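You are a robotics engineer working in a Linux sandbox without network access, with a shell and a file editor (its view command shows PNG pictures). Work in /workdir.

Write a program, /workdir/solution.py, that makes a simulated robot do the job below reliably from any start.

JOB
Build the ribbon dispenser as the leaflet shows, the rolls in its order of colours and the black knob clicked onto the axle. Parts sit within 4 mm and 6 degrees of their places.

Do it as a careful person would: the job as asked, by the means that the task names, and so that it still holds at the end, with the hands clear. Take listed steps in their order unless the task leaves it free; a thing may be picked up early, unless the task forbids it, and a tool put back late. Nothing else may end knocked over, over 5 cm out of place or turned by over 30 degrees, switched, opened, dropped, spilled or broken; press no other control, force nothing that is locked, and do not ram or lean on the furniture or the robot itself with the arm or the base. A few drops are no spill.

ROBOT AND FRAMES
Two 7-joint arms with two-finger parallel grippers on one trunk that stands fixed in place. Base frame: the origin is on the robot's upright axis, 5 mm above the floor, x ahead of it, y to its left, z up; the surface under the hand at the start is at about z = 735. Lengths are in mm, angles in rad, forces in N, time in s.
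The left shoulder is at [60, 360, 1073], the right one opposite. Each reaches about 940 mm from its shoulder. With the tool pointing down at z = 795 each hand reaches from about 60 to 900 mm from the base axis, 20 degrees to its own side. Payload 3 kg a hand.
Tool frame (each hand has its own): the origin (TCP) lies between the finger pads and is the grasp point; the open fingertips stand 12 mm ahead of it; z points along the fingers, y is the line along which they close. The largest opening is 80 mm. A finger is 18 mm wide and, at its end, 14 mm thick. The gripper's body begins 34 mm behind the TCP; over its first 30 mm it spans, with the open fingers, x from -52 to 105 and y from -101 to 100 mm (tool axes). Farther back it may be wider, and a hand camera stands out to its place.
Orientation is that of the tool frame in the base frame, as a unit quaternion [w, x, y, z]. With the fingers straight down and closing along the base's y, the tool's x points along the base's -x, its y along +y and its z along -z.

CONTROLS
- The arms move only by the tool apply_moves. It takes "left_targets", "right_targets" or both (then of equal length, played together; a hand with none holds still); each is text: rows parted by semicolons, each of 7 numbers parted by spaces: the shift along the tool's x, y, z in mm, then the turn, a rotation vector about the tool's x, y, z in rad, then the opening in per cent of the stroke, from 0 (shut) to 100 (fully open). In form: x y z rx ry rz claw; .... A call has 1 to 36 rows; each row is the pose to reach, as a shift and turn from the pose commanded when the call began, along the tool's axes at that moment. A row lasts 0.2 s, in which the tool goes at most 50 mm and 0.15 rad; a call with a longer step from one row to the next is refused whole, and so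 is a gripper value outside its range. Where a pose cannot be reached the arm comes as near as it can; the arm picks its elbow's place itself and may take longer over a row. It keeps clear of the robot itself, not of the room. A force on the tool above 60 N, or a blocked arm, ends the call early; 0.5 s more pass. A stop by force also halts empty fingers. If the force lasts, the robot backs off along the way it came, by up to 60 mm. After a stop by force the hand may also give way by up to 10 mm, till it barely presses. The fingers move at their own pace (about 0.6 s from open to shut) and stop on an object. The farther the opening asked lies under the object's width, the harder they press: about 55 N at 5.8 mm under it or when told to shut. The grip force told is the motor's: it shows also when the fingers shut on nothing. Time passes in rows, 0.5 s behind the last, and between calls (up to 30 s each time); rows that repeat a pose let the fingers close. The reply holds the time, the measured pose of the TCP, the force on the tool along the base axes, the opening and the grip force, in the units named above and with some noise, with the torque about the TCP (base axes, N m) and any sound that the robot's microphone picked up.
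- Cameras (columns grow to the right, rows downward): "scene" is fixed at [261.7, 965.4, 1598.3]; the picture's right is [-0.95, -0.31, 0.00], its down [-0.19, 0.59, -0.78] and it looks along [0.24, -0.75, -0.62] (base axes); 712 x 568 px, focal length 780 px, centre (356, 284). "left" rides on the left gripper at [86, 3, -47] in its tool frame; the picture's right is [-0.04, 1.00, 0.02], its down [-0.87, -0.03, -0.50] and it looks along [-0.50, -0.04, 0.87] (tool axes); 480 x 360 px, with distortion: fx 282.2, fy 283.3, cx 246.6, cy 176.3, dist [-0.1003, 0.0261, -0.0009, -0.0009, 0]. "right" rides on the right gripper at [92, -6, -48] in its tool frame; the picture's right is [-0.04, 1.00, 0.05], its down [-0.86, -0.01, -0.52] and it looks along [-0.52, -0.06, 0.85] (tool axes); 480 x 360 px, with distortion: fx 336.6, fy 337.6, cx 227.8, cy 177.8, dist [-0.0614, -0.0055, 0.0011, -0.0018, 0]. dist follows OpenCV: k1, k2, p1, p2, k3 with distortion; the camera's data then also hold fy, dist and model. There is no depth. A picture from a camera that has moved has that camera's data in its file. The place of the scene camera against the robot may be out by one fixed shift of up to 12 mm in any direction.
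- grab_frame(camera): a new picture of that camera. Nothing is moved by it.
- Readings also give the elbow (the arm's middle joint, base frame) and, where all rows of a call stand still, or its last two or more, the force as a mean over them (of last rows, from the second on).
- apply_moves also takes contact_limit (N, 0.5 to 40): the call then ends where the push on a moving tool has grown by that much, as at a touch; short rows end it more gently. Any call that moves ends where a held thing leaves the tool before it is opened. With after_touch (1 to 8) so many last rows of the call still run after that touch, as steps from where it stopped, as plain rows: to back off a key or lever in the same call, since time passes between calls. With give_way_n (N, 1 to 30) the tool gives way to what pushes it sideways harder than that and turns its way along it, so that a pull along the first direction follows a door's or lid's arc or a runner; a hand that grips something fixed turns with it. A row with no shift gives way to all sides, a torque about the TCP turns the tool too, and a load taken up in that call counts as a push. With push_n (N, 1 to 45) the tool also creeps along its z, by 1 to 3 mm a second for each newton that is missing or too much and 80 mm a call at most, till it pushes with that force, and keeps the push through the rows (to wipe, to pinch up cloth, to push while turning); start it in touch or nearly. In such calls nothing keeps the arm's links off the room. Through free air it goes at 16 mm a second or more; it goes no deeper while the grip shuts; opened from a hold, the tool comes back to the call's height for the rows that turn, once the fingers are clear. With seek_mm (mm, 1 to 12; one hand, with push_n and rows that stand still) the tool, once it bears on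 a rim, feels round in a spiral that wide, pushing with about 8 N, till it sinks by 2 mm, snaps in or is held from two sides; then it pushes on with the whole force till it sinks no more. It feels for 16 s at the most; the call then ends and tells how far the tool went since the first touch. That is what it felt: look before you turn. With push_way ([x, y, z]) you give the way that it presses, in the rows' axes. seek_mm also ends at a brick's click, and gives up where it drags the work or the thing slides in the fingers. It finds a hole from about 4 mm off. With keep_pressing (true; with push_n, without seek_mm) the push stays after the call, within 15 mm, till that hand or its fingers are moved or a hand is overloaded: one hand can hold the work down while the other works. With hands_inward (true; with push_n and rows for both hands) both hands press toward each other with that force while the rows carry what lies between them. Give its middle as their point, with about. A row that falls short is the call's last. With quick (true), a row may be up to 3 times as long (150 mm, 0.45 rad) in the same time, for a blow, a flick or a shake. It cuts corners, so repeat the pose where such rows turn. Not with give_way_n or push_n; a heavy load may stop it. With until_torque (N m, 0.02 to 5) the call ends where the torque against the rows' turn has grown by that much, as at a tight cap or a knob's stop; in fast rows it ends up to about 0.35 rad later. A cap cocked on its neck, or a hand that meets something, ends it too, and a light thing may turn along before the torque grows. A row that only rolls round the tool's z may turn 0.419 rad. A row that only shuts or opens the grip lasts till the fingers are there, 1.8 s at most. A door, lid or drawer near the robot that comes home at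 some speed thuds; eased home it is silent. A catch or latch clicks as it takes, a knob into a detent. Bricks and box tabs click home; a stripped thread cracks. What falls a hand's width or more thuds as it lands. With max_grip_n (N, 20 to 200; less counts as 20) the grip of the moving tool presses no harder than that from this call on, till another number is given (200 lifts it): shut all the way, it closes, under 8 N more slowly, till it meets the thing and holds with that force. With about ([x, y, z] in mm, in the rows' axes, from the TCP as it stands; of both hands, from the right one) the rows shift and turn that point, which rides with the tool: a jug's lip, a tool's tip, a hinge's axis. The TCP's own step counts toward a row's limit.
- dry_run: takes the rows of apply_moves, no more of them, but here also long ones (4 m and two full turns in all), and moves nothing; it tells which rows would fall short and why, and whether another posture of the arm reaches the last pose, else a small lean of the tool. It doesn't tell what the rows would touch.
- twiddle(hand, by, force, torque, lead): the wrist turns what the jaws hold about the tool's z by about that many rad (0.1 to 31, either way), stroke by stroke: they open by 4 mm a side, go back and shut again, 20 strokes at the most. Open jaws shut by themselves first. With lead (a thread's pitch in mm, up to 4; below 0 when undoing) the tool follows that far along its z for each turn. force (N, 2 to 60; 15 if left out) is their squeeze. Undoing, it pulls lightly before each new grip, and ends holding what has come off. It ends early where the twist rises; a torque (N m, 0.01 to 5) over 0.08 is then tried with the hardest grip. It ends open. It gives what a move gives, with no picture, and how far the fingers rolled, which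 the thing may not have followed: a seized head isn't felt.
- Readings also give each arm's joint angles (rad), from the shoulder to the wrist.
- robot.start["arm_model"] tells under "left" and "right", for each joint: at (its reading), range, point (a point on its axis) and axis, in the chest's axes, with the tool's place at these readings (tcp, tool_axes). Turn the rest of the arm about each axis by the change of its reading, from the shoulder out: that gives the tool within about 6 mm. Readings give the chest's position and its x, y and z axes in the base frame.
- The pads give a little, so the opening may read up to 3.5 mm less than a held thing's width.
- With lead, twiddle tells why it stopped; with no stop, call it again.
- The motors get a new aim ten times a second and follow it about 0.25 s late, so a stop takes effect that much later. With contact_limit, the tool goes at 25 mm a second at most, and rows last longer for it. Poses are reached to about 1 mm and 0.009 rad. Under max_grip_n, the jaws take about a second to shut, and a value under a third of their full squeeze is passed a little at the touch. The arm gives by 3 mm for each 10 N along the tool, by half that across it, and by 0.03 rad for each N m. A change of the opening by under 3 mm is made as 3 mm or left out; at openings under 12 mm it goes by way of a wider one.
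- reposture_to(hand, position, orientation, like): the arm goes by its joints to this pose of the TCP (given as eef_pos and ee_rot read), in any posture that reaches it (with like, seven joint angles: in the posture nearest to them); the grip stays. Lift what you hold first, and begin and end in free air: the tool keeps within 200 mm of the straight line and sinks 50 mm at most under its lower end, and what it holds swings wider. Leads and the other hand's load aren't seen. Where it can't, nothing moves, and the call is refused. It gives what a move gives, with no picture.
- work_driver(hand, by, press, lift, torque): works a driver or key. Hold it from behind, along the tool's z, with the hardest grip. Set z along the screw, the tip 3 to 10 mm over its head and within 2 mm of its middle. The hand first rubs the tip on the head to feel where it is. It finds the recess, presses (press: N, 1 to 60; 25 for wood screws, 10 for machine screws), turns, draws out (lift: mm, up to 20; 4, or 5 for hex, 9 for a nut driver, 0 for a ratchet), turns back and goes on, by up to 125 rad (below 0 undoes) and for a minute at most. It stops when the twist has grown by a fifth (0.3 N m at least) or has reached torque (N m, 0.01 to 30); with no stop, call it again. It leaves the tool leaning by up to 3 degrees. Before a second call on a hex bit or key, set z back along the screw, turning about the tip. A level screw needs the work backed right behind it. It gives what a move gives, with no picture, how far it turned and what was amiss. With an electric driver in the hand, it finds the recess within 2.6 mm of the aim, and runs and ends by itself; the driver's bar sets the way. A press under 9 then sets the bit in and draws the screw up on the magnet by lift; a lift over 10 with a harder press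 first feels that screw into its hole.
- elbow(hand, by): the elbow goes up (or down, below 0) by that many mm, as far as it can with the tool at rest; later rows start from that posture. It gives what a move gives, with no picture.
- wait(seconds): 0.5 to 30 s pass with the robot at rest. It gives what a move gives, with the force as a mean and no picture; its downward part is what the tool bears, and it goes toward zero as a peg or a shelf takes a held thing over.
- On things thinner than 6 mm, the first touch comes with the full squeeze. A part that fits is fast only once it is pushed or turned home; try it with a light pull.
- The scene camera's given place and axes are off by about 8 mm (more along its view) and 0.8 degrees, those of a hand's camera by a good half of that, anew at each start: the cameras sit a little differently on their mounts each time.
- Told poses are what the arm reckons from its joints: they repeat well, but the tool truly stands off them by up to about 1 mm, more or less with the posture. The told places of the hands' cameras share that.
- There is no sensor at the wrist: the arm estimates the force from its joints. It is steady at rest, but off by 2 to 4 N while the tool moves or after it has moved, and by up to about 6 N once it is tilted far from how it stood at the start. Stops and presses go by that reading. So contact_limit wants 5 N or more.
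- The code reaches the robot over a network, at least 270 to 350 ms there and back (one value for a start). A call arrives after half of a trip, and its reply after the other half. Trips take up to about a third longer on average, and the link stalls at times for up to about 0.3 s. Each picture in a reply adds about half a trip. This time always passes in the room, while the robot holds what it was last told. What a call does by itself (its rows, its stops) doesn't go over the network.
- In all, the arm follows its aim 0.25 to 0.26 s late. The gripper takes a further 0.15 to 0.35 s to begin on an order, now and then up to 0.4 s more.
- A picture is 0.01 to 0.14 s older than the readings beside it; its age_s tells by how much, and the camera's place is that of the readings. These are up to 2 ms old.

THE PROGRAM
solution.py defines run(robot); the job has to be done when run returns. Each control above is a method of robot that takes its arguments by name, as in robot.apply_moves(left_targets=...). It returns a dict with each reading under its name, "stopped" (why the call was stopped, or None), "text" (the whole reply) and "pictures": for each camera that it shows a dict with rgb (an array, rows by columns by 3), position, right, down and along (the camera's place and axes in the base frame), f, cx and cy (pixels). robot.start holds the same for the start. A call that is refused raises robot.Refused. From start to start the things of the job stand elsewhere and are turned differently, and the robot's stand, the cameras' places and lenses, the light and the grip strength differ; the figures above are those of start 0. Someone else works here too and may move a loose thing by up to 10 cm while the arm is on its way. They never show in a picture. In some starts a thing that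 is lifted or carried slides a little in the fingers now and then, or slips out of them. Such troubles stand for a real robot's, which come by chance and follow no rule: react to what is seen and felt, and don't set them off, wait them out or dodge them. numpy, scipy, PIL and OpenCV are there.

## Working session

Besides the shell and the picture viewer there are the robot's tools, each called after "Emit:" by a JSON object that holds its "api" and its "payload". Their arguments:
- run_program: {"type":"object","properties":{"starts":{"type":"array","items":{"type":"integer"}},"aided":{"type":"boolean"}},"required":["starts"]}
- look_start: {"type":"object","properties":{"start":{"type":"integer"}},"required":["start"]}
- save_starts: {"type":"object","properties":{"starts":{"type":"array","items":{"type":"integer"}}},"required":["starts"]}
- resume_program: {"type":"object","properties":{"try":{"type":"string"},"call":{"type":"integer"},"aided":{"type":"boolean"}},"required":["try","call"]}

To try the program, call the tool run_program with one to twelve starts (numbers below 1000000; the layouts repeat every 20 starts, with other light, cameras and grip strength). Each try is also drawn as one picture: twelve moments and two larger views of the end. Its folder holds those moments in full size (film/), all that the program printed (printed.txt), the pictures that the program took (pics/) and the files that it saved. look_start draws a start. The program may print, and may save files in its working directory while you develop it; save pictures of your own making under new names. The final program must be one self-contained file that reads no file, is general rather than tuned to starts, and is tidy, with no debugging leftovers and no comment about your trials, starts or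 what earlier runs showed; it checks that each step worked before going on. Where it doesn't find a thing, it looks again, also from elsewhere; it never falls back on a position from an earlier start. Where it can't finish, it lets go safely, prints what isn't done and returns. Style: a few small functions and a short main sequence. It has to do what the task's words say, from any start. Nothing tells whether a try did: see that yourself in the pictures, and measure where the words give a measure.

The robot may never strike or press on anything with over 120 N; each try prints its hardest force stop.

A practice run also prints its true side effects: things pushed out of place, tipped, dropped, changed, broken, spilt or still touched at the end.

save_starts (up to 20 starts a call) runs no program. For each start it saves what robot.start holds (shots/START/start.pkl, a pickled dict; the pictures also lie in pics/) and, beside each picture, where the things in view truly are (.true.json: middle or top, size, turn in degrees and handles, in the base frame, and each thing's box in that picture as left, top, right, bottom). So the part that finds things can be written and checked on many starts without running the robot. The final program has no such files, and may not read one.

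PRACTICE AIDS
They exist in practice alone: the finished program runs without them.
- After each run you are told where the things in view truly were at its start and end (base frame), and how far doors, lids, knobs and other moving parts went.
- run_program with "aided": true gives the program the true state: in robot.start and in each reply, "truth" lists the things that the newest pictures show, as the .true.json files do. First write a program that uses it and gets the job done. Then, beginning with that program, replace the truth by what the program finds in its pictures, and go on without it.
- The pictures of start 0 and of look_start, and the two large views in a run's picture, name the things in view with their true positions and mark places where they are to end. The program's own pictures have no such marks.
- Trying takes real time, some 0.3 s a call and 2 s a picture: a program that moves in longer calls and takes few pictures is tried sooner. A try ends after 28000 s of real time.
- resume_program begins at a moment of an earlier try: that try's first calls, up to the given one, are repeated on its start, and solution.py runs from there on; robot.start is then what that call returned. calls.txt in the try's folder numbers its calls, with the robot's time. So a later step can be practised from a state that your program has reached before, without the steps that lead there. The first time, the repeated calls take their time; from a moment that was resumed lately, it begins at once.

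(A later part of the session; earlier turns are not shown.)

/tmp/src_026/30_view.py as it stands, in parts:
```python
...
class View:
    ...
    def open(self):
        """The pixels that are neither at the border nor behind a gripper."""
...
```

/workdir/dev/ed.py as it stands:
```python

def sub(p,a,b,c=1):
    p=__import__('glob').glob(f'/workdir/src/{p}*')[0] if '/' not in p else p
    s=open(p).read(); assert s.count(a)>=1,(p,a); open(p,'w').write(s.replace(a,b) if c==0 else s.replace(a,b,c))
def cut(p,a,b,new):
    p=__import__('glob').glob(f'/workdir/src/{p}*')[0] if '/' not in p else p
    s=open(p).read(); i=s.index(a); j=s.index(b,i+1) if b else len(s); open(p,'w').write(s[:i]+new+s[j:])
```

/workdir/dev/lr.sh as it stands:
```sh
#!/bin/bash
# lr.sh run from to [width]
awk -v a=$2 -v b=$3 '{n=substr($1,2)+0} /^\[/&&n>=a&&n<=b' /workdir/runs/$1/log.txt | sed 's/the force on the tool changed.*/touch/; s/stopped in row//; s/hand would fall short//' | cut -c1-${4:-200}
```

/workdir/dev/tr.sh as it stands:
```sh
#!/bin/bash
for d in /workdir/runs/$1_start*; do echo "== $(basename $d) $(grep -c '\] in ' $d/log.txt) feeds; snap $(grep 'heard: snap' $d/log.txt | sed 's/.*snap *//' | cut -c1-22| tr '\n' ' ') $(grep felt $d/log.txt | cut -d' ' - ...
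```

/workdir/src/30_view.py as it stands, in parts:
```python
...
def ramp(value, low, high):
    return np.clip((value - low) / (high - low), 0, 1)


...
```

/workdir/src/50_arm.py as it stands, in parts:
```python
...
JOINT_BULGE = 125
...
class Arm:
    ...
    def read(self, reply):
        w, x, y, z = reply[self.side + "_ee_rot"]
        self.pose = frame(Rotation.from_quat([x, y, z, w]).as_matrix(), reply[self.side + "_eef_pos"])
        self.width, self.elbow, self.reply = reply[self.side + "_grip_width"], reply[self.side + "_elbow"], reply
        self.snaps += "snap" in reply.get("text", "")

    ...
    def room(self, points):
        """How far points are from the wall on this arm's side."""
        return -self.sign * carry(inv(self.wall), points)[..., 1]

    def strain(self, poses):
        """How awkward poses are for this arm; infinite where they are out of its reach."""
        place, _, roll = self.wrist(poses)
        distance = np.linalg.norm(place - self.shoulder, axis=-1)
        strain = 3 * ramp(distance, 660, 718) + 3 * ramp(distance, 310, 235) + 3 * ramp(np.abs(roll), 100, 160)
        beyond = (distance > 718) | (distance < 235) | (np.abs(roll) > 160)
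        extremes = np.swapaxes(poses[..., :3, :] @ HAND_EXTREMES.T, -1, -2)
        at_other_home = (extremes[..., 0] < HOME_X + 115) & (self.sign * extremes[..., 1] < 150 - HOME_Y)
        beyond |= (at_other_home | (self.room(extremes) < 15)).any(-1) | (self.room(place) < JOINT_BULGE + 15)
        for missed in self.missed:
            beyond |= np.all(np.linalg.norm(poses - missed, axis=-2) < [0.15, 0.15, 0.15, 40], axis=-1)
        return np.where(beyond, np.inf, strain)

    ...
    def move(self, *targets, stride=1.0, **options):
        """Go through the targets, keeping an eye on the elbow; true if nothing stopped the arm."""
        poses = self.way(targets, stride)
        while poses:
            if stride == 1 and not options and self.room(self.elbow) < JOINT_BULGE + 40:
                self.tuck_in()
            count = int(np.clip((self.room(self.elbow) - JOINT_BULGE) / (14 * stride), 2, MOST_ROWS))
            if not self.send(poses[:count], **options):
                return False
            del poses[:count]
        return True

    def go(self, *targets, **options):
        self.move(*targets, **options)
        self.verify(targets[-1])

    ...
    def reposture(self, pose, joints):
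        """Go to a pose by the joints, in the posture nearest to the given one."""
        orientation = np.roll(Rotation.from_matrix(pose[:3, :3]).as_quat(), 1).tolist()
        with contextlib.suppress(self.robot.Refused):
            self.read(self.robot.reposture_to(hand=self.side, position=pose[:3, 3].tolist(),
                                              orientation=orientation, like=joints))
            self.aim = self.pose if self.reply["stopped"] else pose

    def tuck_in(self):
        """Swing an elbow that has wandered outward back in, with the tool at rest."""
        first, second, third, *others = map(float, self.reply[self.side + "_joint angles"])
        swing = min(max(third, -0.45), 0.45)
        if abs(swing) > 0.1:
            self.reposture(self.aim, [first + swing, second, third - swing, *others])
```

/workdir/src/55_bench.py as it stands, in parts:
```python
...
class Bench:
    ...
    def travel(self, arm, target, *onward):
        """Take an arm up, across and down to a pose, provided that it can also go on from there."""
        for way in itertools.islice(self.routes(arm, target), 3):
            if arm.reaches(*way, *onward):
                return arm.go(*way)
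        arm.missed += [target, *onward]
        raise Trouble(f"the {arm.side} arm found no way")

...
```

```bash
cd /workdir; dev/tr.sh $(ls runs | tail -1 | cut -c1-3) 170
```

```text
== 036_start121 13 feeds; snap l[-1.8  27.1   2.7   0  felt 1.90
[134 313s]    move: {} stopped in row 5 (right hand): the held thing left the tool; =measured r[-0.7  -0.1   1.   -0.07 -0.03 -0.05][629. -62. 785.]
[136 314s]    move: {} stopped in row 1 (right hand): the held thing left the tool; =measured r[ 0.4   1.1   2.3  -0.29  0.01  0.03][629. -63. 794.]
[136 314s] TROUBLE the right arm stopped short (stopped in row 1 (right hand): the held thing left the tool; the commanded pose is now the measured one)
[781 1677s]    move: {} stopped in row 11 (right hand): the held thing left the tool; =measured r[ 0.6   0.9   0.8  -0.15  0.11 -0.04][ 579. -318.  894.]
[781 1677s] TROUBLE the right arm stopped short (stopped in row 11 (right hand): the held thing left the tool; the commanded pose is now the measured one)
[817 1744s]    move: {} stopped in row 4 (right hand): the held thing left the tool; =measured r[-0.8  -0.3   0.9   0.01 -0.13  0.  ][ 595. -222.  871.]
[817 1744s] TROUBLE the right arm stopped short (stopped in row 4 (right hand): the held thing left the tool; the commanded pose is now the measured one)
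[937 1907s] TROUBLE the rail is not home
== 036_start122 12 feeds; snap l[-1.2  23.5   1.1  -0  felt -0.07
[714 1449s] TROUBLE no way was found to take the rail
[742 1506s] nudge rail s0.98 e[0.  0.4 0.2] [ 528.94 -254.22  767.54] [ 550.06 -214.48  767.54]
[763 1560s] TROUBLE no way was found to take the rail
[812 1636s] nudge rail s0.99 e[-0.2  0.1  0. ] [ 545.7  -221.51  767.43] [ 566.83 -181.78  767.43]
[833 1689s] TROUBLE no way was found to take the rail
[858 1730s] nudge rail s0.98 e[-1.   0.3 -0.1] [ 562.15 -188.32  767.33] [ 583.97 -148.96  767.33]
== 036_start125 12 feeds; snap | hardest press of bas  felt 0.42
[533 1083s]    move: {'contact_limit': 11} the right forearm leant on something, up to 18 N r[ 0.2  -2.9  -0.7   0.16  0.23  0.13][ 528. -450.  761.]
[534 1084s]    move: {'contact_limit': 11} the right forearm leant on something, up to 38 N | hardest press of base, trunk or arm so far: 38 N r[ 1.2  -2.6  -1.8   0.07  
[535 1085s]    move: {'contact_limit': 11} the right forearm leant on something, up to 45 N | hardest press of base, trunk or arm so far: 45 N r[ 1.   -2.3  -2.    0.09  
[535 1085s] TROUBLE the right arm stopped short (out of reach)
[536 1087s]    move: {} the right forearm leant on something, up to 46 N | hardest press of base, trunk or arm so far: 46 N l[-0.7   0.1  -0.2  -0.05  0.05 -0.1 ][ 410.  
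[537 1088s]    move: {} the right forearm leant on something, up to 46 N | hardest press of base, trunk or arm so far: 46 N l[-0.7   0.1  -0.2  -0.05  0.05 -0.08][ 410.  
[538 1090s]    move: {} the right forearm leant on something, up to 51 N | hardest press of base, trunk or arm so far: 51 N r[ 2.3  -1.9  -1.9   0.07  0.35  0.2 ][ 529. -
[539 1092s]    move: {} the right forearm leant on something, up to 71 N | hardest press of base, trunk or arm so far: 69 N | stops so far: 1 | stopped in row 2 (right ha
== 036_start127 12 feeds; snap l[-4.6  33.    6.2   0  felt 1.04
== 036_start130 12 feeds; snap l[ 2.3  11.6  -0.1  -0  felt 0.91
[127 304s]    move: {} stopped in row 3 (right hand): the held thing left the tool; =measured r[ 0.2  -0.4  -0.6   0.06  0.07  0.06][668. -34. 890.]
[127 304s] TROUBLE the right arm stopped short (stopped in row 3 (right hand): the held thing left the tool; the commanded pose is now the measured one)
== 036_start131 12 feeds; snap l[11.   32.6   0.4   0  felt 0.41
```

```bash
cd /workdir; grep wall runs/036_start125/log.txt; dev/lr.sh 036_start125 485 600 215 | grep -vE "follow"; for d in runs/0{25,26,28,36}_start*; do echo -n "$(basename $d):$(grep ELBOW $d/log.txt | awk '{print $5}' | sort -n | head -1)/$(grep wall $d/log.txt | tail -1 | cut -d' ' -f4) "; done
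```

```text
[28 41s] wall 1000.00 -12.00 0.34
[28 41s] wall -577.00 3.00 0.79
[84 158s] wall 1000.00 -12.00 0.32
[84 158s] wall -577.00 3.00 0.77
[494 1012s] find axle s0.73 e[-0.1  1.1 -0.1] True 25 0.56 [ 614.9 -249.9  754.9] [ 0.67 -0.74 -0.01]
[494 1012s] plan axle w8 r(621,-257,758 y-228 l-0 d494 r77)>r(611,-450,753 y-0 l-0 d483 r-36) via
[498 1023s] pick axle s0.69 e[-0.5  1.   0.4] (0.34 0.42)
[509 1042s] grip axle s1.05 e[ 0.4 -0.4 -1. ] [ 0.1  0.  -0.   0.   0.1  0. ] 1 6.50
[525 1067s] find axle s0.75 e[0.1 0.5 0.3] True 25 0.63 [ 620.1 -450.5  746.3] [-1.   -0.    0.04]
[525 1067s] plan axle w21 r(527,-451,754 y0 l-23 d355 r-27)>r(622,-98,778 y90 l-25 d514 r40)
[530 1076s] pick axle s0.79 e[-0.3  0.2  0.9] (0.60 0.40)
[531 1079s]    ELBOW apply_moves 140.71 [241.9, -460.1, 1324.9] [527.0, -449.9, 804.6] [-0.752, 0.471, 0.674]
[532 1082s]    ELBOW apply_moves 104.29 [270.1, -495.1, 1283.0] [527.1, -450.0, 761.9] [-0.78, 0.661, 0.681]
[533 1083s]    ELBOW apply_moves 103.34 [271.1, -496.0, 1281.1] [527.6, -449.8, 760.7] [-0.782, 0.668, 0.679]
[533 1083s]    move: {'contact_limit': 11} the right forearm leant on something, up to 18 N r[ 0.2  -2.9  -0.7   0.16  0.23  0.13][ 528. -450.  761.]
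[534 1084s]    ELBOW apply_moves 102.04 [273.0, -497.2, 1279.1] [528.2, -449.4, 759.4] [-0.778, 0.677, 0.675]
[534 1084s]    move: {'contact_limit': 11} the right forearm leant on something, up to 38 N | hardest press of base, trunk or arm so far: 38 N r[ 1.2  -2.6  -1.8   0.07  0.19  0.16][ 528. -449.  759.]
[535 1085s]    ELBOW apply_moves 101.10 [273.7, -498.1, 1277.9] [528.6, -448.7, 758.9] [-0.778, 0.681, 0.675]
[535 1085s]    move: {'contact_limit': 11} the right forearm leant on something, up to 45 N | hardest press of base, trunk or arm so far: 45 N r[ 1.   -2.3  -2.    0.09  0.26  0.26][ 529. -449.  759.]
[535 1085s] TROUBLE the right arm stopped short (out of reach)
[536 1087s]    ELBOW apply_moves 101.10 [273.7, -498.1, 1277.9] [528.7, -448.6, 759.0] [-0.778, 0.681, 0.675]
[536 1087s]    move: {} the right forearm leant on something, up to 46 N | hardest press of base, trunk or arm so far: 46 N l[-0.7   0.1  -0.2  -0.05  0.05 -0.1 ][ 410.  366. 1100.]
[537 1088s]    ELBOW apply_moves 101.10 [273.7, -498.1, 1277.9] [528.7, -448.6, 759.0] [-0.778, 0.681, 0.675]
[537 1088s]    move: {} the right forearm leant on something, up to 46 N | hardest press of base, trunk or arm so far: 46 N l[-0.7   0.1  -0.2  -0.05  0.05 -0.08][ 410.  366. 1100.]
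[538 1090s]    ELBOW apply_moves 101.18 [274.1, -498.0, 1276.9] [529.1, -448.2, 758.9] [-0.78, 0.682, 0.677]
[538 1090s]    move: {} the right forearm leant on something, up to 51 N | hardest press of base, trunk or arm so far: 51 N r[ 2.3  -1.9  -1.9   0.07  0.35  0.2 ][ 529. -448.  759.]
[539 1092s]    ELBOW apply_moves 112.01 [275.1, -487.1, 1283.3] [528.8, -448.0, 757.9] [-0.728, 0.653, 0.616]
[539 1092s]    move: {} the right forearm leant on something, up to 71 N | hardest press of base, trunk or arm so far: 69 N | stops so far: 1 |  2 (right hand): the arm was blocked (forearm on something outside); =m
[540 1093s]    ELBOW reposture_to 132.89 [277.0, -466.1, 1291.9] [528.8, -448.1, 758.1] [-0.602, 0.597, 0.445]
[553 1113s] find base s0.89 e[-0.1 -0.1  0.5] True 25 0.35 [622.5   9.9 739.4] [-0.01 -1.    0.  ]
[567 1136s] find axle s0.76 e[0.  0.4 0.5] True 25 0.63 [ 620.  -450.6  746.5] [-1.   -0.    0.04]
[571 1146s] checkpoint
[571 1146s] plan axle w21 r(527,-451,756 y0 l-10 d377 r-32)>r(622,-99,779 y90 l-12 d524 r29)
[575 1150s] pick axle s0.78 e[-0.8 -0.3  0.9] (0.84 0.44)
[585 1167s] grip axle s0.78 e[ 0.6 -2.4  1.2] [ 2.2  0.1 -0.5 -0.   0.6 -0. ] 1 20.20
[593 1186s] grip2 axle s0.92 e[ 0.5 -0.3  0.3] [-0.9 -0.1 -2.4 -0.   0.1  0. ]
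025_start13:/-643.00 025_start15:/-691.00 025_start16:/-1000.00 025_start17:/-709.00 025_start18:/-793.00 025_start19:158.00/-541.00 026_start14:/-757.00 026_start18:/-778.00 026_start22:/-586.00 026_start32:152.96/-640.00 026_start4:/-757.00 026_start7:/-1000.00 028_start100:/-691.00 028_start103:/-697.00 028_start108:141.87/-592.00 028_start109:/-724.00 028_start119:150.57/-538.00 036_start121:/-739.00 036_start122:/-598.00 036_start125:101.10/-577.00 036_start127:/-748.00 036_start130:/-751.00 036_start131:121.45/-1000.00 
```

```bash
cd /workdir; grep -l "\.elbow(" runs/0{22,23,24}*/solution.py; cat runs/02[234]*/printed.txt | cut -c1-200 | head -20; cat > solution.py <<'EOF'
def run(robot):
    def show(r): print(r["right_elbow"], r["right_eef_pos"], r["right_joint angles"], [l for l in r["text"].split("\n") if not l.startswith(("left", "right", "clock", "chest"))])
    show(robot.start)
    show(robot.elbow(hand="right", by=20))
    show(robot.elbow(hand="right", by=60))
    show(robot.apply_moves(right_targets="-16 0 38 0 0 0 45", contact_limit=11))
    show(robot.elbow(hand="right", by=60))
EOF
```

```text
start r(633,-375,873 y75 l-0 d485 r32) [247.1, -438.1, 1329.0] [-0.627, 0.443, 0.602, 2.126, -0.398, 0.679, -1.065] []
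0 r(639,-383,871 y84 l-3 d502 r44) [252.9, -455.0, 1319.2] [-0.695, 0.501, 0.658, 2.061, -0.347, 0.759, -1.299] []
2 r(644,-390,869 y-266 l-7 d518 r56) [258.8, -470.7, 1306.9] [-0.747, 0.56, 0.702, 1.997, -0.321, 0.836, -1.504] []
4 r(648,-398,867 y-257 l-13 d536 r68) [263.9, -492.9, 1290.9] [-0.815, 0.639, 0.766, 1.927, -0.316, 0.922, -1.698] []
6 r(656,-400,870 y-247 l-17 d554 r80) [269.0, -506.0, 1277.1] [-0.845, 0.703, 0.801, 1.85, -0.304, 1.009, -1.89] ['the right forearm leant on something, up to 53 N']
back r(656,-401,870 y-248 l-17 d555 r79) [271.0, -495.0, 1282.1] [-0.794, 0.672, 0.745, 1.848, -0.25, 1.007, -1.906] ['the right forearm leant on something, up to 65 N']
porch r(550,-335,1100 y-0 l5 d485 r-48) [95.9, -322.1, 1395.0] [-0.679, -0.187, 0.689, 2.138, 0.122, 1.239, -0.045] []
home r(410,-365,1100 y0 l5 d368 r-44) [-46.9, -328.0, 1379.7] [-0.182, -0.599, 0.147, 2.546, 0.08, 1.272, -0.094] []
0 r(630,-375,899 y0 l0 d485 r-43) [234.0, -380.1, 1348.8] [-0.192, 0.312, 0.166, 2.138, -0.08, 0.702, 0.028] []
-60 r(630,-375,900 y-60 l0 d484 r-104) [233.1, -366.0, 1350.0] [-0.037, 0.305, 0.01, 2.143, -0.003, 0.693, 1.028] []
0 r(630,-375,900 y0 l0 d483 r-43) [233.1, -378.0, 1350.0] [-0.176, 0.307, 0.152, 2.145, -0.072, 0.695, 0.017] []
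75 r(630,-375,900 y75 l-0 d484 r32) [233.0, -395.9, 1347.9] [-0.356, 0.325, 0.332, 2.14, -0.157, 0.703, -1.23] []
0 r(630,-375,900 y-0 l0 d484 r-43) [232.9, -377.0, 1349.0] [-0.159, 0.309, 0.134, 2.14, -0.061, 0.7, 0.016] []
-100 r(630,-375,900 y-100 l0 d483 r-144) [232.8, -356.9, 1349.9] [0.054, 0.305, -0.082, 2.145, 0.04, 0.691, 1.695] []
0 r(630,-375,900 y0 l0 d483 r-43) [233.1, -377.9, 1348.9] [-0.176, 0.309, 0.152, 2.143, -0.072, 0.695, 0.021] []
120 r(630,-375,900 y-240 l0 d484 r77) [231.9, -411.3, 1345.8] [-0.503, 0.344, 0.483, 2.138, -0.244, 0.712, -1.953] []
0 r(630,-375,900 y-0 l0 d484 r-44) [233.1, -379.0, 1349.1] [-0.182, 0.309, 0.157, 2.143, -0.073, 0.698, 0.028] []
(0, 25) r(630,-300,900 y-0 l25 d582 r-50) [291.9, -361.9, 1303.0] [-0.077, 0.536, 0.194, 1.728, -0.051, 1.319, 0.136] []
(0, 0) r(629,-300,900 y0 l0 d486 r-51) [236.1, -359.1, 1348.1] [-0.08, 0.316, 0.187, 2.133, -0.089, 0.703, 0.166] []
(90, 25) r(630,-300,900 y-270 l25 d503 r22) [251.1, -345.2, 1338.0] [-0.026, 0.375, 0.246, 2.037, -0.649, 0.949, -0.923] []
```

Emit:
{"api": "resume_program", "payload": {"try": "036_start125", "call": 531}}

```text
start 125: the program ran to its end; ended at 1086 s after 4 calls; force stops 0; side effects: the hand isn't clear of ribbon axle; picture: runs/037_start125/film.png
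truly, at the start (base frame, mm): ribbon dispenser base middle [599.0, 157.0, 753.0], turned -142.0 degrees; ribbon roll middle [650.0, 361.0, 770.0], turned 7.0 degrees; ribbon roll middle [532.0, 420.0, 770.0], turned 7.0 degrees; ribbon roll middle [538.0, 371.0, 770.0], turned 7.0 degrees; ribbon roll middle [637.0, 459.0, 770.0], turned 7.0 degrees; ribbon roll middle [525.0, 470.0, 770.0], turned 7.0 degrees; ribbon roll middle [644.0, 410.0, 770.0], turned 7.0 degrees; wooden cheek middle [704.0, -226.0, 784.0], turned 85.0 degrees; wooden cheek middle [723.0, -279.0, 784.0], turned 92.0 degrees; steel axle middle [615.0, -251.0, 755.0], turned -136.0 degrees; wooden rail middle [508.0, -119.0, 752.0], turned 83.0 degrees; black end knob middle [710.0, -178.0, 753.0], turned 59.0 degrees; parts board middle [641.0, -252.0, 748.0], turned -88.0 degrees; parts board middle [585.0, 415.0, 751.0], turned -83.0 degrees
truly, at the end (base frame, mm): ribbon dispenser base middle [615.0, 10.0, 753.0], turned -90.0 degrees; ribbon roll middle [623.0, 72.0, 774.0], turned 0.0 degrees; ribbon roll middle [622.0, 46.0, 774.0], turned 0.0 degrees; ribbon roll middle [622.0, 22.0, 774.0], turned 180.0 degrees; ribbon roll middle [622.0, -3.0, 774.0], turned 0.0 degrees; ribbon roll middle [622.0, -28.0, 774.0], turned 180.0 degrees; ribbon roll middle [622.0, -53.0, 774.0], turned 0.0 degrees; wooden cheek middle [622.0, 92.0, 788.0], turned 90.0 degrees; wooden cheek middle [622.0, -72.0, 788.0], turned 89.0 degrees; steel axle middle [620.0, -451.0, 746.0], turned 79.0 degrees; wooden rail middle [508.0, -119.0, 752.0], turned 84.0 degrees; black end knob middle [711.0, -178.0, 753.0], turned 59.0 degrees; parts board middle [642.0, -252.0, 748.0], turned -88.0 degrees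; parts board middle [588.0, 415.0, 751.0], turned -83.0 degrees
[242.0, -460.0, 1324.9] [527.0, -449.8, 804.5] [-0.752, 0.471, 0.674, 2.594, 0.754, -0.319, -0.96] []
[241.0, -452.1, 1328.9] [526.7, -450.7, 804.4] [-0.7, 0.445, 0.592, 2.618, 0.593, -0.302, -0.803] []
[242.0, -434.1, 1334.0] [526.8, -450.5, 804.5] [-0.504, 0.394, 0.286, 2.658, 0.049, -0.286, -0.304] []
[274.8, -437.0, 1306.1] [556.2, -450.8, 775.5] [-0.428, 0.525, 0.232, 2.536, 0.079, -0.298, -0.325] []
[274.8, -437.0, 1306.1] [556.3, -450.7, 775.5] [-0.428, 0.525, 0.232, 2.536, 0.079, -0.298, -0.325] []
```

```bash
cd /workdir; python3 - <<'EOF'
exec(open('/workdir/dev/ed.py').read())
sub('50','''            if stride == 1 and not options and self.room(self.elbow) < JOINT_BULGE + 40:
                self.tuck_in()
''','''            if stride == 1 and not options:
                self.tuck_in()
            elif self.room(self.elbow) < JOINT_BULGE + 25 * stride:
                self.read(self.robot.elbow(hand=self.side, by=60))
''')
cut('50','''        """Swing an elbow that has''',None,'''        """Swing an elbow that has wandered out toward the wall back in; the tool may sway meanwhile."""
        first, second, third, *others = map(float, self.reply[self.side + "_joint angles"])
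        swing = min(max(third, -0.45), 0.45)
        if self.sign * swing < -0.1 and self.room(self.elbow) < JOINT_BULGE + 30 + 120 * abs(swing):
            self.reposture(self.aim, [first + swing, second, third - swing, *others])


''')
sub('55','''                return arm.go(*way)
''','''                arm.go(*way)
                return arm.tuck_in()
''')
sub('50','''        beyond = (distance > 718)''','''        strain += 2 * ramp(self.room(place), JOINT_BULGE + 75, JOINT_BULGE + 15)
        beyond = (distance > 718)''')
EOF
grep ELBOW runs/036_start131/log.txt | cut -c1-130 | head -8; grep wall runs/036_start131/log.txt; dev/lr.sh 036_start121 760 1020 175 | grep -vE "follow b|   at |touch"
```

```text
[30 58s]    ELBOW apply_moves 121.45 [-45.0, -403.0, 1379.0] [410.7, -364.5, 1099.7] [0.232, -0.6, -0.213]
[33 62s]    ELBOW apply_moves 121.45 [-45.0, -403.0, 1379.0] [410.8, -364.5, 1099.7] [0.232, -0.599, -0.213]
[36 64s]    ELBOW apply_moves 121.45 [-45.0, -403.0, 1379.0] [410.7, -364.6, 1099.7] [0.232, -0.6, -0.213]
[39 67s]    ELBOW apply_moves 121.45 [-45.0, -403.0, 1379.0] [410.6, -364.6, 1099.8] [0.23, -0.6, -0.213]
[42 71s]    ELBOW apply_moves 121.45 [-45.0, -403.0, 1379.0] [410.8, -364.5, 1099.8] [0.232, -0.6, -0.213]
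[45 74s]    ELBOW apply_moves 121.45 [-45.0, -403.0, 1379.0] [410.7, -364.6, 1099.8] [0.232, -0.6, -0.213]
[48 81s]    ELBOW apply_moves 121.45 [-45.0, -403.0, 1379.0] [410.7, -364.5, 1099.8] [0.23, -0.6, -0.213]
[49 82s]    ELBOW apply_moves 121.45 [-45.0, -403.0, 1379.0] [410.8, -364.5, 1099.8] [0.23, -0.599, -0.213]
[28 41s] wall 736.00 -1.00 0.49
[28 41s] wall -544.00 -1.50 0.45
[98 174s] wall 730.00 -1.50 0.49
[98 174s] wall -1000.00 -12.00 0.16
[761 1639s] checkpoint
[770 1650s] find rail s0.89 e[ 0.3 -0.4  1.1] True 25 0.67 [ 570.3 -438.4  748.1] [ 0.43 -0.9  -0.  ]
[770 1650s] plan rail w20 r(565,-441,759 y-65 l0 d386 r-78)>r(611,-36,826 y-270 l-0 d552 r15)
[774 1663s]    follow rail s0.81 e[0.1 0.1 1.2] 0.71 [-0.6  0.  -0.   0.  -0.  -0. ]
[774 1663s] pick rail s0.81 e[0.1 0.1 1.2] (0.52 0.03)
[781 1677s]    move: {}  11 (right hand): the held thing left the tool; =measured r[ 0.6   0.9   0.8  -0.15  0.11 -0.04][ 579. -318.  894.]
[781 1677s] TROUBLE the right arm stopped short ( 11 (right hand): the held thing left the tool; the commanded pose is now the measured one)
[794 1693s] find base s0.81 e[ 0.3 -0.2  0.9] True 25 0.31 [610.9 -37.1 731.9] [ 0.01 -1.   -0.  ]
[804 1712s] find rail s0.96 e[ 0.  -0.5  1.5] True 25 0.65 [ 591.  -318.5  743.5] [-0.1   0.99 -0.  ]
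[807 1726s] checkpoint
[807 1726s] plan rail w20 r(589,-295,752 y-264 l0 d459 r44)>r(611,-14,822 y-270 l-0 d564 r13)
[810 1731s]    follow rail s0.97 e[-0.  -1.2  1.6] 0.87 [-0.7  0.1  0.  -0.   0.  -0. ]
[810 1731s] pick rail s0.97 e[-0.  -1.2  1.6] (0.69 0.02)
[817 1744s]    move: {}  4 (right hand): the held thing left the tool; =measured r[-0.8  -0.3   0.9   0.01 -0.13  0.  ][ 595. -222.  871.]
[817 1744s] TROUBLE the right arm stopped short ( 4 (right hand): the held thing left the tool; the commanded pose is now the measured one)
[830 1762s] find base s0.80 e[ 0.5 -0.   0.9] True 25 0.31 [611. -37. 732.] [ 0.01 -1.   -0.  ]
[865 1818s] find rail s0.97 e[0.  0.  1.5] True 25 0.65 [ 591.  -309.   743.5] [-0.03  1.   -0.01]
[874 1836s] find rail s0.98 e[-0.  -0.1  1.3] True 25 0.66 [ 591.  -309.1  743.3] [ 0.03 -1.    0.01]
[877 1850s] checkpoint
[877 1850s] plan rail w20 r(590,-257,749 y-268 l20 d483 r21)>r(611,15,819 y-270 l20 d624 r2)
[880 1854s]    follow rail s0.97 e[-0.5 -0.3  1.6] 0.87 [ 0.3 -0.6  0.  -0.  -0.   0. ]
[880 1854s] pick rail s0.97 e[-0.5 -0.3  1.6] (0.64 0.04)
[888 1868s]    follow rail s0.81 e[0.  0.2 0.8] 0.84 [-23.5  -0.1  -1.9  -0.    0.4   0. ]
[888 1868s] grip rail s0.81 e[-0.2 23.7 -0.8] [-23.5  -0.1  -1.9  -0.    0.4   0. ] 1 19.90
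[889 1868s]    dry: left : row 2, 3, 4 (row 2: the arm would meet the other arm; short by 87.0 mm and 0.105 rad; no clear posture reaches the last pose from here; it does with
[890 1868s]    dry: left : row 3, 4, 5, 6 (row 3: the arm would meet the other arm; short by 57.0 mm and 0.07 rad; no clear posture reaches the last pose from here; it does wi
[891 1868s]    dry: left : row 4, 5, 6 (row 4: the arm would meet the other arm; short by 237.0 mm and 0.279 rad; no clear posture reaches the last pose from here; it does wit
[892 1868s]    dry: left : row 2, 3, 4 (row 2: the arm would meet the other arm; short by 68.0 mm and 0.105 rad; no clear posture reaches the last pose from here; it does with
[893 1868s]    dry: left : row 3, 4, 5, 6 (row 3: the arm would meet the other arm; short by 42.0 mm and 0.07 rad; no clear posture reaches the last pose from here; it does wi
[894 1868s]    dry: left : row 4, 5, 6 (row 4: the arm would meet the other arm; short by 199.0 mm and 0.332 rad; no clear posture reaches the last pose from here; it does wit
[895 1868s]    dry: left : row 2, 3, 4 (row 2: the arm would meet the other arm; short by 25.0 mm and 0.052 rad; no clear posture reaches the last pose from here; it does with
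[896 1868s]    dry: left : row 4, 5, 6 (row 4: the arm would meet the other arm; short by 189.0 mm and 0.349 rad; no clear posture reaches the last pose from here; it does wit
[897 1868s]    dry: left : row 5, 6 (row 5: the arm would meet the other arm; short by 37.0 mm and 0.0 rad; no clear posture reaches the last pose from here; it does with the 
[898 1868s]    dry: left : row 2, 3, 4 (row 2: the arm would meet the other arm; short by 49.0 mm and 0.07 rad; no clear posture reaches the last pose from here)
[899 1868s]    dry: left : row 3, 4, 5, 6 (row 3: the arm would meet the other arm; short by 10.0 mm and 0.017 rad; no clear posture reaches the last pose from here)
[900 1868s]    dry: left : row 4, 5, 6 (row 4: the arm would meet the other arm; short by 176.0 mm and 0.262 rad; no clear posture reaches the last pose from here)
[901 1868s]    dry: left : row 2, 3, 4 (row 2: the arm would meet the other arm; short by 94.0 mm and 0.087 rad; no clear posture reaches the last pose from here)
[902 1868s]    dry: left : row 3, 4, 5, 6 (row 3: the arm would meet the other arm; short by 82.0 mm and 0.07 rad; no clear posture reaches the last pose from here)
[903 1868s]    dry: left : row 3, 4, 5, 6 (row 3: the arm would meet the other arm; short by 46.0 mm and 0.035 rad; no clear posture reaches the last pose from here)
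[903 1868s]    follow rail s0.81 e[0.  0.2 0.8] 0.84 [-23.5  -0.1  -1.9  -0.    0.4   0. ]
[903 1868s] grip2 rail s0.81 e[-0.2 23.7 -0.8] [-23.5  -0.1  -1.9  -0.    0.4   0. ]
[903 1868s] plan rail w20 r(610,15,893 y-269 l20 d622 r2)>r(611,-9,821 y-270 l21 d610 r3)
[906 1877s]    follow rail s0.94 e[ 0.2 22.9 -0.4] 0.83 [ 4.6 -0.1  0.5  0.1  1.3  0.1]
[906 1877s] grip rail s0.94 e[ 0.2 22.9 -0.4] [-0.  -0.  -0.  -0.   0.   0.1] 1 19.90
[909 1882s]    dry: left : row 2, 3, 4 (row 2: the arm would meet the other arm; short by 46.0 mm and 0.052 rad; no clear posture reaches the last pose from here; it does with
[910 1882s]    dry: left : row 3, 4, 5, 6 (row 3: the arm would meet the other arm; short by 37.0 mm and 0.035 rad; no clear posture reaches the last pose from here; it does w
[911 1882s]    dry: left : row 4, 5, 6 (row 4: the arm would meet the other arm; short by 225.0 mm and 0.262 rad; no clear posture reaches the last pose from here; it does wit
[912 1882s]    dry: left : row 2, 3, 4 (row 2: the arm would meet the other arm; short by 43.0 mm and 0.07 rad; another posture of the arm reaches the last pose)
[913 1882s]    dry: left : row 3, 4, 5, 6 (row 3: the arm would meet the other arm; short by 23.0 mm and 0.035 rad; another posture of the arm reaches the last pose)
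[914 1882s]    dry: left : row 4, 5, 6 (row 4: the arm would meet the other arm; short by 185.0 mm and 0.297 rad; another posture of the arm reaches the last pose)
[915 1882s]    dry: left : row 2, 3, 4 (row 2: the arm would meet the other arm; short by 21.0 mm and 0.035 rad; no clear posture reaches the last pose from here)
[916 1882s]    dry: left : row 4, 5, 6 (row 4: the arm would meet the other arm; short by 215.0 mm and 0.297 rad; no clear posture reaches the last pose from here)
[917 1882s]    dry: left : row 4, 5, 6 (row 4: the arm would meet the other arm; short by 156.0 mm and 0.227 rad; no clear posture reaches the last pose from here)
[918 1882s]    dry: left : row 2, 3, 4 (row 2: the arm would meet the other arm; short by 31.0 mm and 0.035 rad; no clear posture reaches the last pose from here; it does with
[919 1882s]    dry: left : row 3, 4, 5, 6 (row 3: the arm would meet the other arm; short by 55.0 mm and 0.052 rad; no clear posture reaches the last pose from here; it does w
[920 1882s]    dry: left : row 3, 4, 5, 6 (row 3: the arm would meet the other arm; short by 26.0 mm and 0.017 rad; no clear posture reaches the last pose from here; it does w
[921 1882s]    dry: left : row 2, 3, 4 (row 2: the arm would meet the other arm; short by 40.0 mm and 0.035 rad; no clear posture reaches the last pose from here)
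[922 1882s]    dry: left : row 3, 4, 5, 6 (row 3: the arm would meet the other arm; short by 33.0 mm and 0.017 rad; no clear posture reaches the last pose from here)
[923 1882s]    dry: left : row 4, 5, 6 (row 4: the arm would meet the other arm; short by 238.0 mm and 0.175 rad; no clear posture reaches the last pose from here)
[924 1882s]    dry: left : row 2, 3, 4 (row 2: the arm would meet the other arm; short by 42.0 mm and 0.052 rad; no clear posture reaches the last pose from here; it does with
[925 1882s]    dry: left : row 3, 4, 5, 6 (row 3: the arm would meet the other arm; short by 20.0 mm and 0.017 rad; no clear posture reaches the last pose from here; it does w
[926 1882s]    dry: left : row 4, 5, 6 (row 4: the arm would meet the other arm; short by 209.0 mm and 0.244 rad; no clear posture reaches the last pose from here; it does wit
[926 1882s] sight base s0.81 e[ 0.2 -0.   0.9] [-0.  -0.3 -0.   0.   0.  -0. ]
[929 1893s] in [ 0.2  0.9  1.7  0.1 -0.6  0.2] base s0.73 e[0.1 0.  0.9]
[937 1907s] check rail s0.27 e[-1.3 22.6  0.7] 0.79 [ 0.1  0.4  0.2 -0.  -0.2  0.1] [0.42, 0.36, 0.34, 0.31, 0.25, 0.22, 0.18]
[937 1907s] TROUBLE the rail is not home
[950 1927s] find base s0.80 e[ 0.4 -0.   0.8] True 25 0.26 [610.9 -37.  731.8] [ 0.01 -1.   -0.  ]
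[956 1940s] check rail s0.26 e[-1.5 22.7  0.5] 0.79 [ 0.1  0.3  0.1  0.  -0.1  0. ] [0.42, 0.33, 0.33, 0.33, 0.28, 0.23, 0.18]
[966 1957s] find rail s0.97 e[0.3 0.1 0.7] True 25 0.73 [613.3 -59.9 813.7] [ 0.01 -0.98  0.2 ]
[970 1970s] checkpoint
[970 1970s] plan rail w20 l(614,-59,816 y-91 l-12 d609 r-18)>l(611,-37,816 y-90 l-0 d593 r-9)
[973 1975s]    follow rail s0.95 e[0.3 1.5 0.7] 0.86 [-1.5  0.1  0.3 -0.   0.  -0.1]
[973 1975s] pick rail s0.95 e[0.3 1.5 0.7] (1.42 0.15)
[981 1987s]    follow rail s0.83 e[0.6 1.3 0.5] 0.84 [ 1.7  0.  -0.7  0.1  0.2  0.1]
[981 1987s] grip rail s0.83 e[ 0.6 -0.5 -0.1] [ 1.7  0.  -0.7  0.1  0.2  0.1] 1 19.90
[985 1995s]    follow rail s0.82 e[0.5 1.1 0.5] 0.82 [ 2.  -0.  -0.5  0.   0.1  0. ]
[988 2005s] grip2 rail s0.82 e[ 0.6 -0.8  0.1] [ 2.  -0.  -0.5  0.   0.1  0. ]
[994 2015s] sight base s0.91 e[ 0.5 -0.6  0.8] [ 0.3 -0.1 -0.   0.   0.  -0. ]
[994 2015s]    follow rail s0.95 e[ 0.7 -0.4  0.2] 0.85 [-0.5 -0.  -0.   0.  -0.   0.1]
[994 2015s] grip rail s0.95 e[ 0.7 -0.4  0.2] [-0.1 -0.   0.  -0.  -0.   0.1] 2 19.90
[998 2022s] in [ 0.1  0.3  0.8  0.  -0.1 -0.2] base s0.86 e[ 0.5 -0.7  0.8]
[1009 2046s] check rail s0.43 e[ 0.1 -0.  -0. ] 0.86 [-0.   0.1  0.5  0.2 -0.   0. ] [0.94, 0.85, 0.84, 0.82, 0.5, 0.28, 0.35]
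[1015 2059s] cpu 388.02
```

```bash
cd /workdir; dev/lr.sh 036_start122 700 900 175 | grep -vE "follow b|   at |dry:"; ls runs/036_start122 | grep "find_rail"; cat dev/rv.py
```

```text
[701 1428s] check knob s0.22 e[-0.7 -0.5  0.8] 0.86 [-0.5  0.3 -0.1 -0.  -0.   0. ] [0.9, 0.86, 0.86, 0.32, 0.26, 0.25, 0.14]
[704 1436s] checkpoint
[714 1449s] find rail s0.99 e[-0.1  0.4  0.2] True 25 0.76 [ 583.9 -150.6  755.2] [-0.47 -0.88  0.  ]
[714 1449s] TROUBLE no way was found to take the rail
[730 1483s] find base s0.83 e[-0.7 -0.9  0.4] True 25 0.30 [601.9  81.1 749.2] [ 0. -1. -0.]
[742 1506s] find rail s0.98 e[0.  0.4 0.2] True 25 0.76 [ 584.  -150.6  755.2] [-0.47 -0.88  0.  ]
[742 1506s] nudge rail s0.98 e[0.  0.4 0.2] [ 528.94 -254.22  767.54] [ 550.06 -214.48  767.54]
[759 1547s] find rail s0.99 e[-0.4  0.2  0.1] True 25 0.76 [ 600.6 -117.8  755.1] [ 0.47  0.88 -0.  ]
[763 1560s] checkpoint
[763 1560s] TROUBLE no way was found to take the rail
[776 1580s] find base s0.83 e[-0.7 -1.   0.5] True 25 0.30 [601.9  81.  749.3] [ 0. -1. -0.]
[812 1636s] find rail s0.99 e[-0.2  0.1  0. ] True 25 0.75 [ 600.8 -117.9  755. ] [-0.47 -0.88  0.  ]
[812 1636s] nudge rail s0.99 e[-0.2  0.1  0. ] [ 545.7  -221.51  767.43] [ 566.83 -181.78  767.43]
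[829 1676s] find rail s0.99 e[-1.   0.5  0. ] True 25 0.75 [619.  -85.5 755. ] [ 0.48  0.88 -0.  ]
[833 1689s] checkpoint
[833 1689s] TROUBLE no way was found to take the rail
[846 1709s] find base s0.80 e[-0.5 -0.1  0.6] True 25 0.31 [602.1  82.  749.4] [ 0.01 -1.    0.  ]
[858 1730s] find rail s0.98 e[-1.   0.3 -0.1] True 25 0.75 [619.  -85.7 754.9] [-0.48 -0.88  0.  ]
[858 1730s] nudge rail s0.98 e[-1.   0.3 -0.1] [ 562.15 -188.32  767.33] [ 583.97 -148.96  767.33]
[875 1772s] find rail s0.99 e[-0.   0.4 -0.1] True 25 0.74 [637.  -53.6 754.9] [ 0.49  0.87 -0.  ]
[879 1786s] checkpoint
[879 1786s] plan rail w21 l(637,-54,768 y-119 l20 d642 r-25)>l(602,82,845 y-90 l20 d559 r-6)
[882 1792s]    follow rail s0.98 e[-0.1  0.  -0.1] 0.88 [-0.4 -0.1  0.  -0.   0.  -0. ]
[882 1792s] pick rail s0.98 e[-0.1  0.  -0.1] (0.43 0.03)
[890 1806s]    follow rail s0.95 e[-0.7  0.2  0.6] 0.84 [-25.6   0.2  -1.2  -0.3  -1.5  -0.1]
[890 1806s] grip rail s0.95 e[-0.7  0.2  0.6] [ 0.1  0.  -0.1  0.  -0.1 -0.2] 1 20.20
[898 1818s] sight base s0.85 e[-0.1 -0.4  0.6] [ 0.3  0.4 -0.   0.   0.   0. ]
[898 1818s]    follow rail s0.94 e[-0.4 -1.3  0.2] 0.84 [-0.   0.  -0.7  0.2  0.1 -0.1]
[898 1818s] grip rail s0.94 e[-0.4 -1.3  0.2] [ 0.   0.  -0.1  0.   0.  -0.1] 2 20.20
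f714_find_rail.jpg
f742_find_rail.jpg
f759_find_rail.jpg
f812_find_rail.jpg
f829_find_rail.jpg
f858_find_rail.jpg
f875_find_rail.jpg
exec(open('/workdir/dev/common.py').read())
import json
class R0: start=pickle.load(open('/workdir/shots/0/start.pkl','rb'))
_d=open('/workdir/dev/debug.py').read(); exec(_d[_d.index('def restore'):_d.index('_run0 = run')]); exec(_d[_d.index('def desc'):_d.index('def log')])
def log(*a): print(*map(fmt,a))
class Run:
    def __init__(s,name,call=None):
        s.dir=f'/workdir/runs/{name}'; s.ck,s.shots=pickle.load(open(s.dir+'/ck.pkl','rb'))[:2]
        s.files=[f for f in sorted(glob.glob(s.dir+'/pics/*.png'),key=lambda f:int(f.split('/')[-1].split('_')[0])) if '/000_' not in f]
        s.at(call or min(s.ck))
    def at(s,call):
        s.b=Bench(R0); s.parts=restore(s.b,s.ck[max([k for k in s.ck if k<=call] or [min(s.ck)])]); return s.b
    def views(s,a,b=None):
        out=[]
        for (c,side,hs,*_),f in zip(s.shots,s.files):
            if a<=c<=(b or a):
                assert side in f
                pic=json.load(open(f[:-4]+'.json')); pic['rgb']=cv2.imread(f)[...,::-1]
                v=View(pic,getattr(s.b,side).camera,[Body(hand_shape(round(w),3),p) for p,w in (hs[::-1] if side=='right' else hs)]); v.rgb,v.call,v.side,v.hs=pic['rgb'],c,side,hs; out.append(v)
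        return out
def crop(v,bodies,others,half=30,sc=6,at=None):
    im=draw(v,bodies,sc,others)[::-1,::-1]; raw=draw(v,[],sc)[::-1,::-1]
    c=(v.project(bodies[0].pose[:3,3] if at is None else at)*sc).astype(int); h=half*sc
    cut=lambda m: cv2.getRectSubPix(np.ascontiguousarray(m),(2*h,2*h),(float(c[0]),float(c[1])))[::-1,::-1]
    g=lambda m: np.uint8(255*(m/255.)**0.6)
    return g(cut(im))
exec(_d[_d.index('def truth_error'):_d.index('def overlay')]); DBG=dict(truth=[])
def moment(r,call):
    st=[s for s in r.shots if s[0]<=call][-1]; r.b=b=Bench(R0); r.parts=restore(b,st[4]); DBG['truth']=st[3]
    for a,(p,w) in zip(b.arms,st[2]): a.pose,a.width=p,w
    return b,r.parts
```

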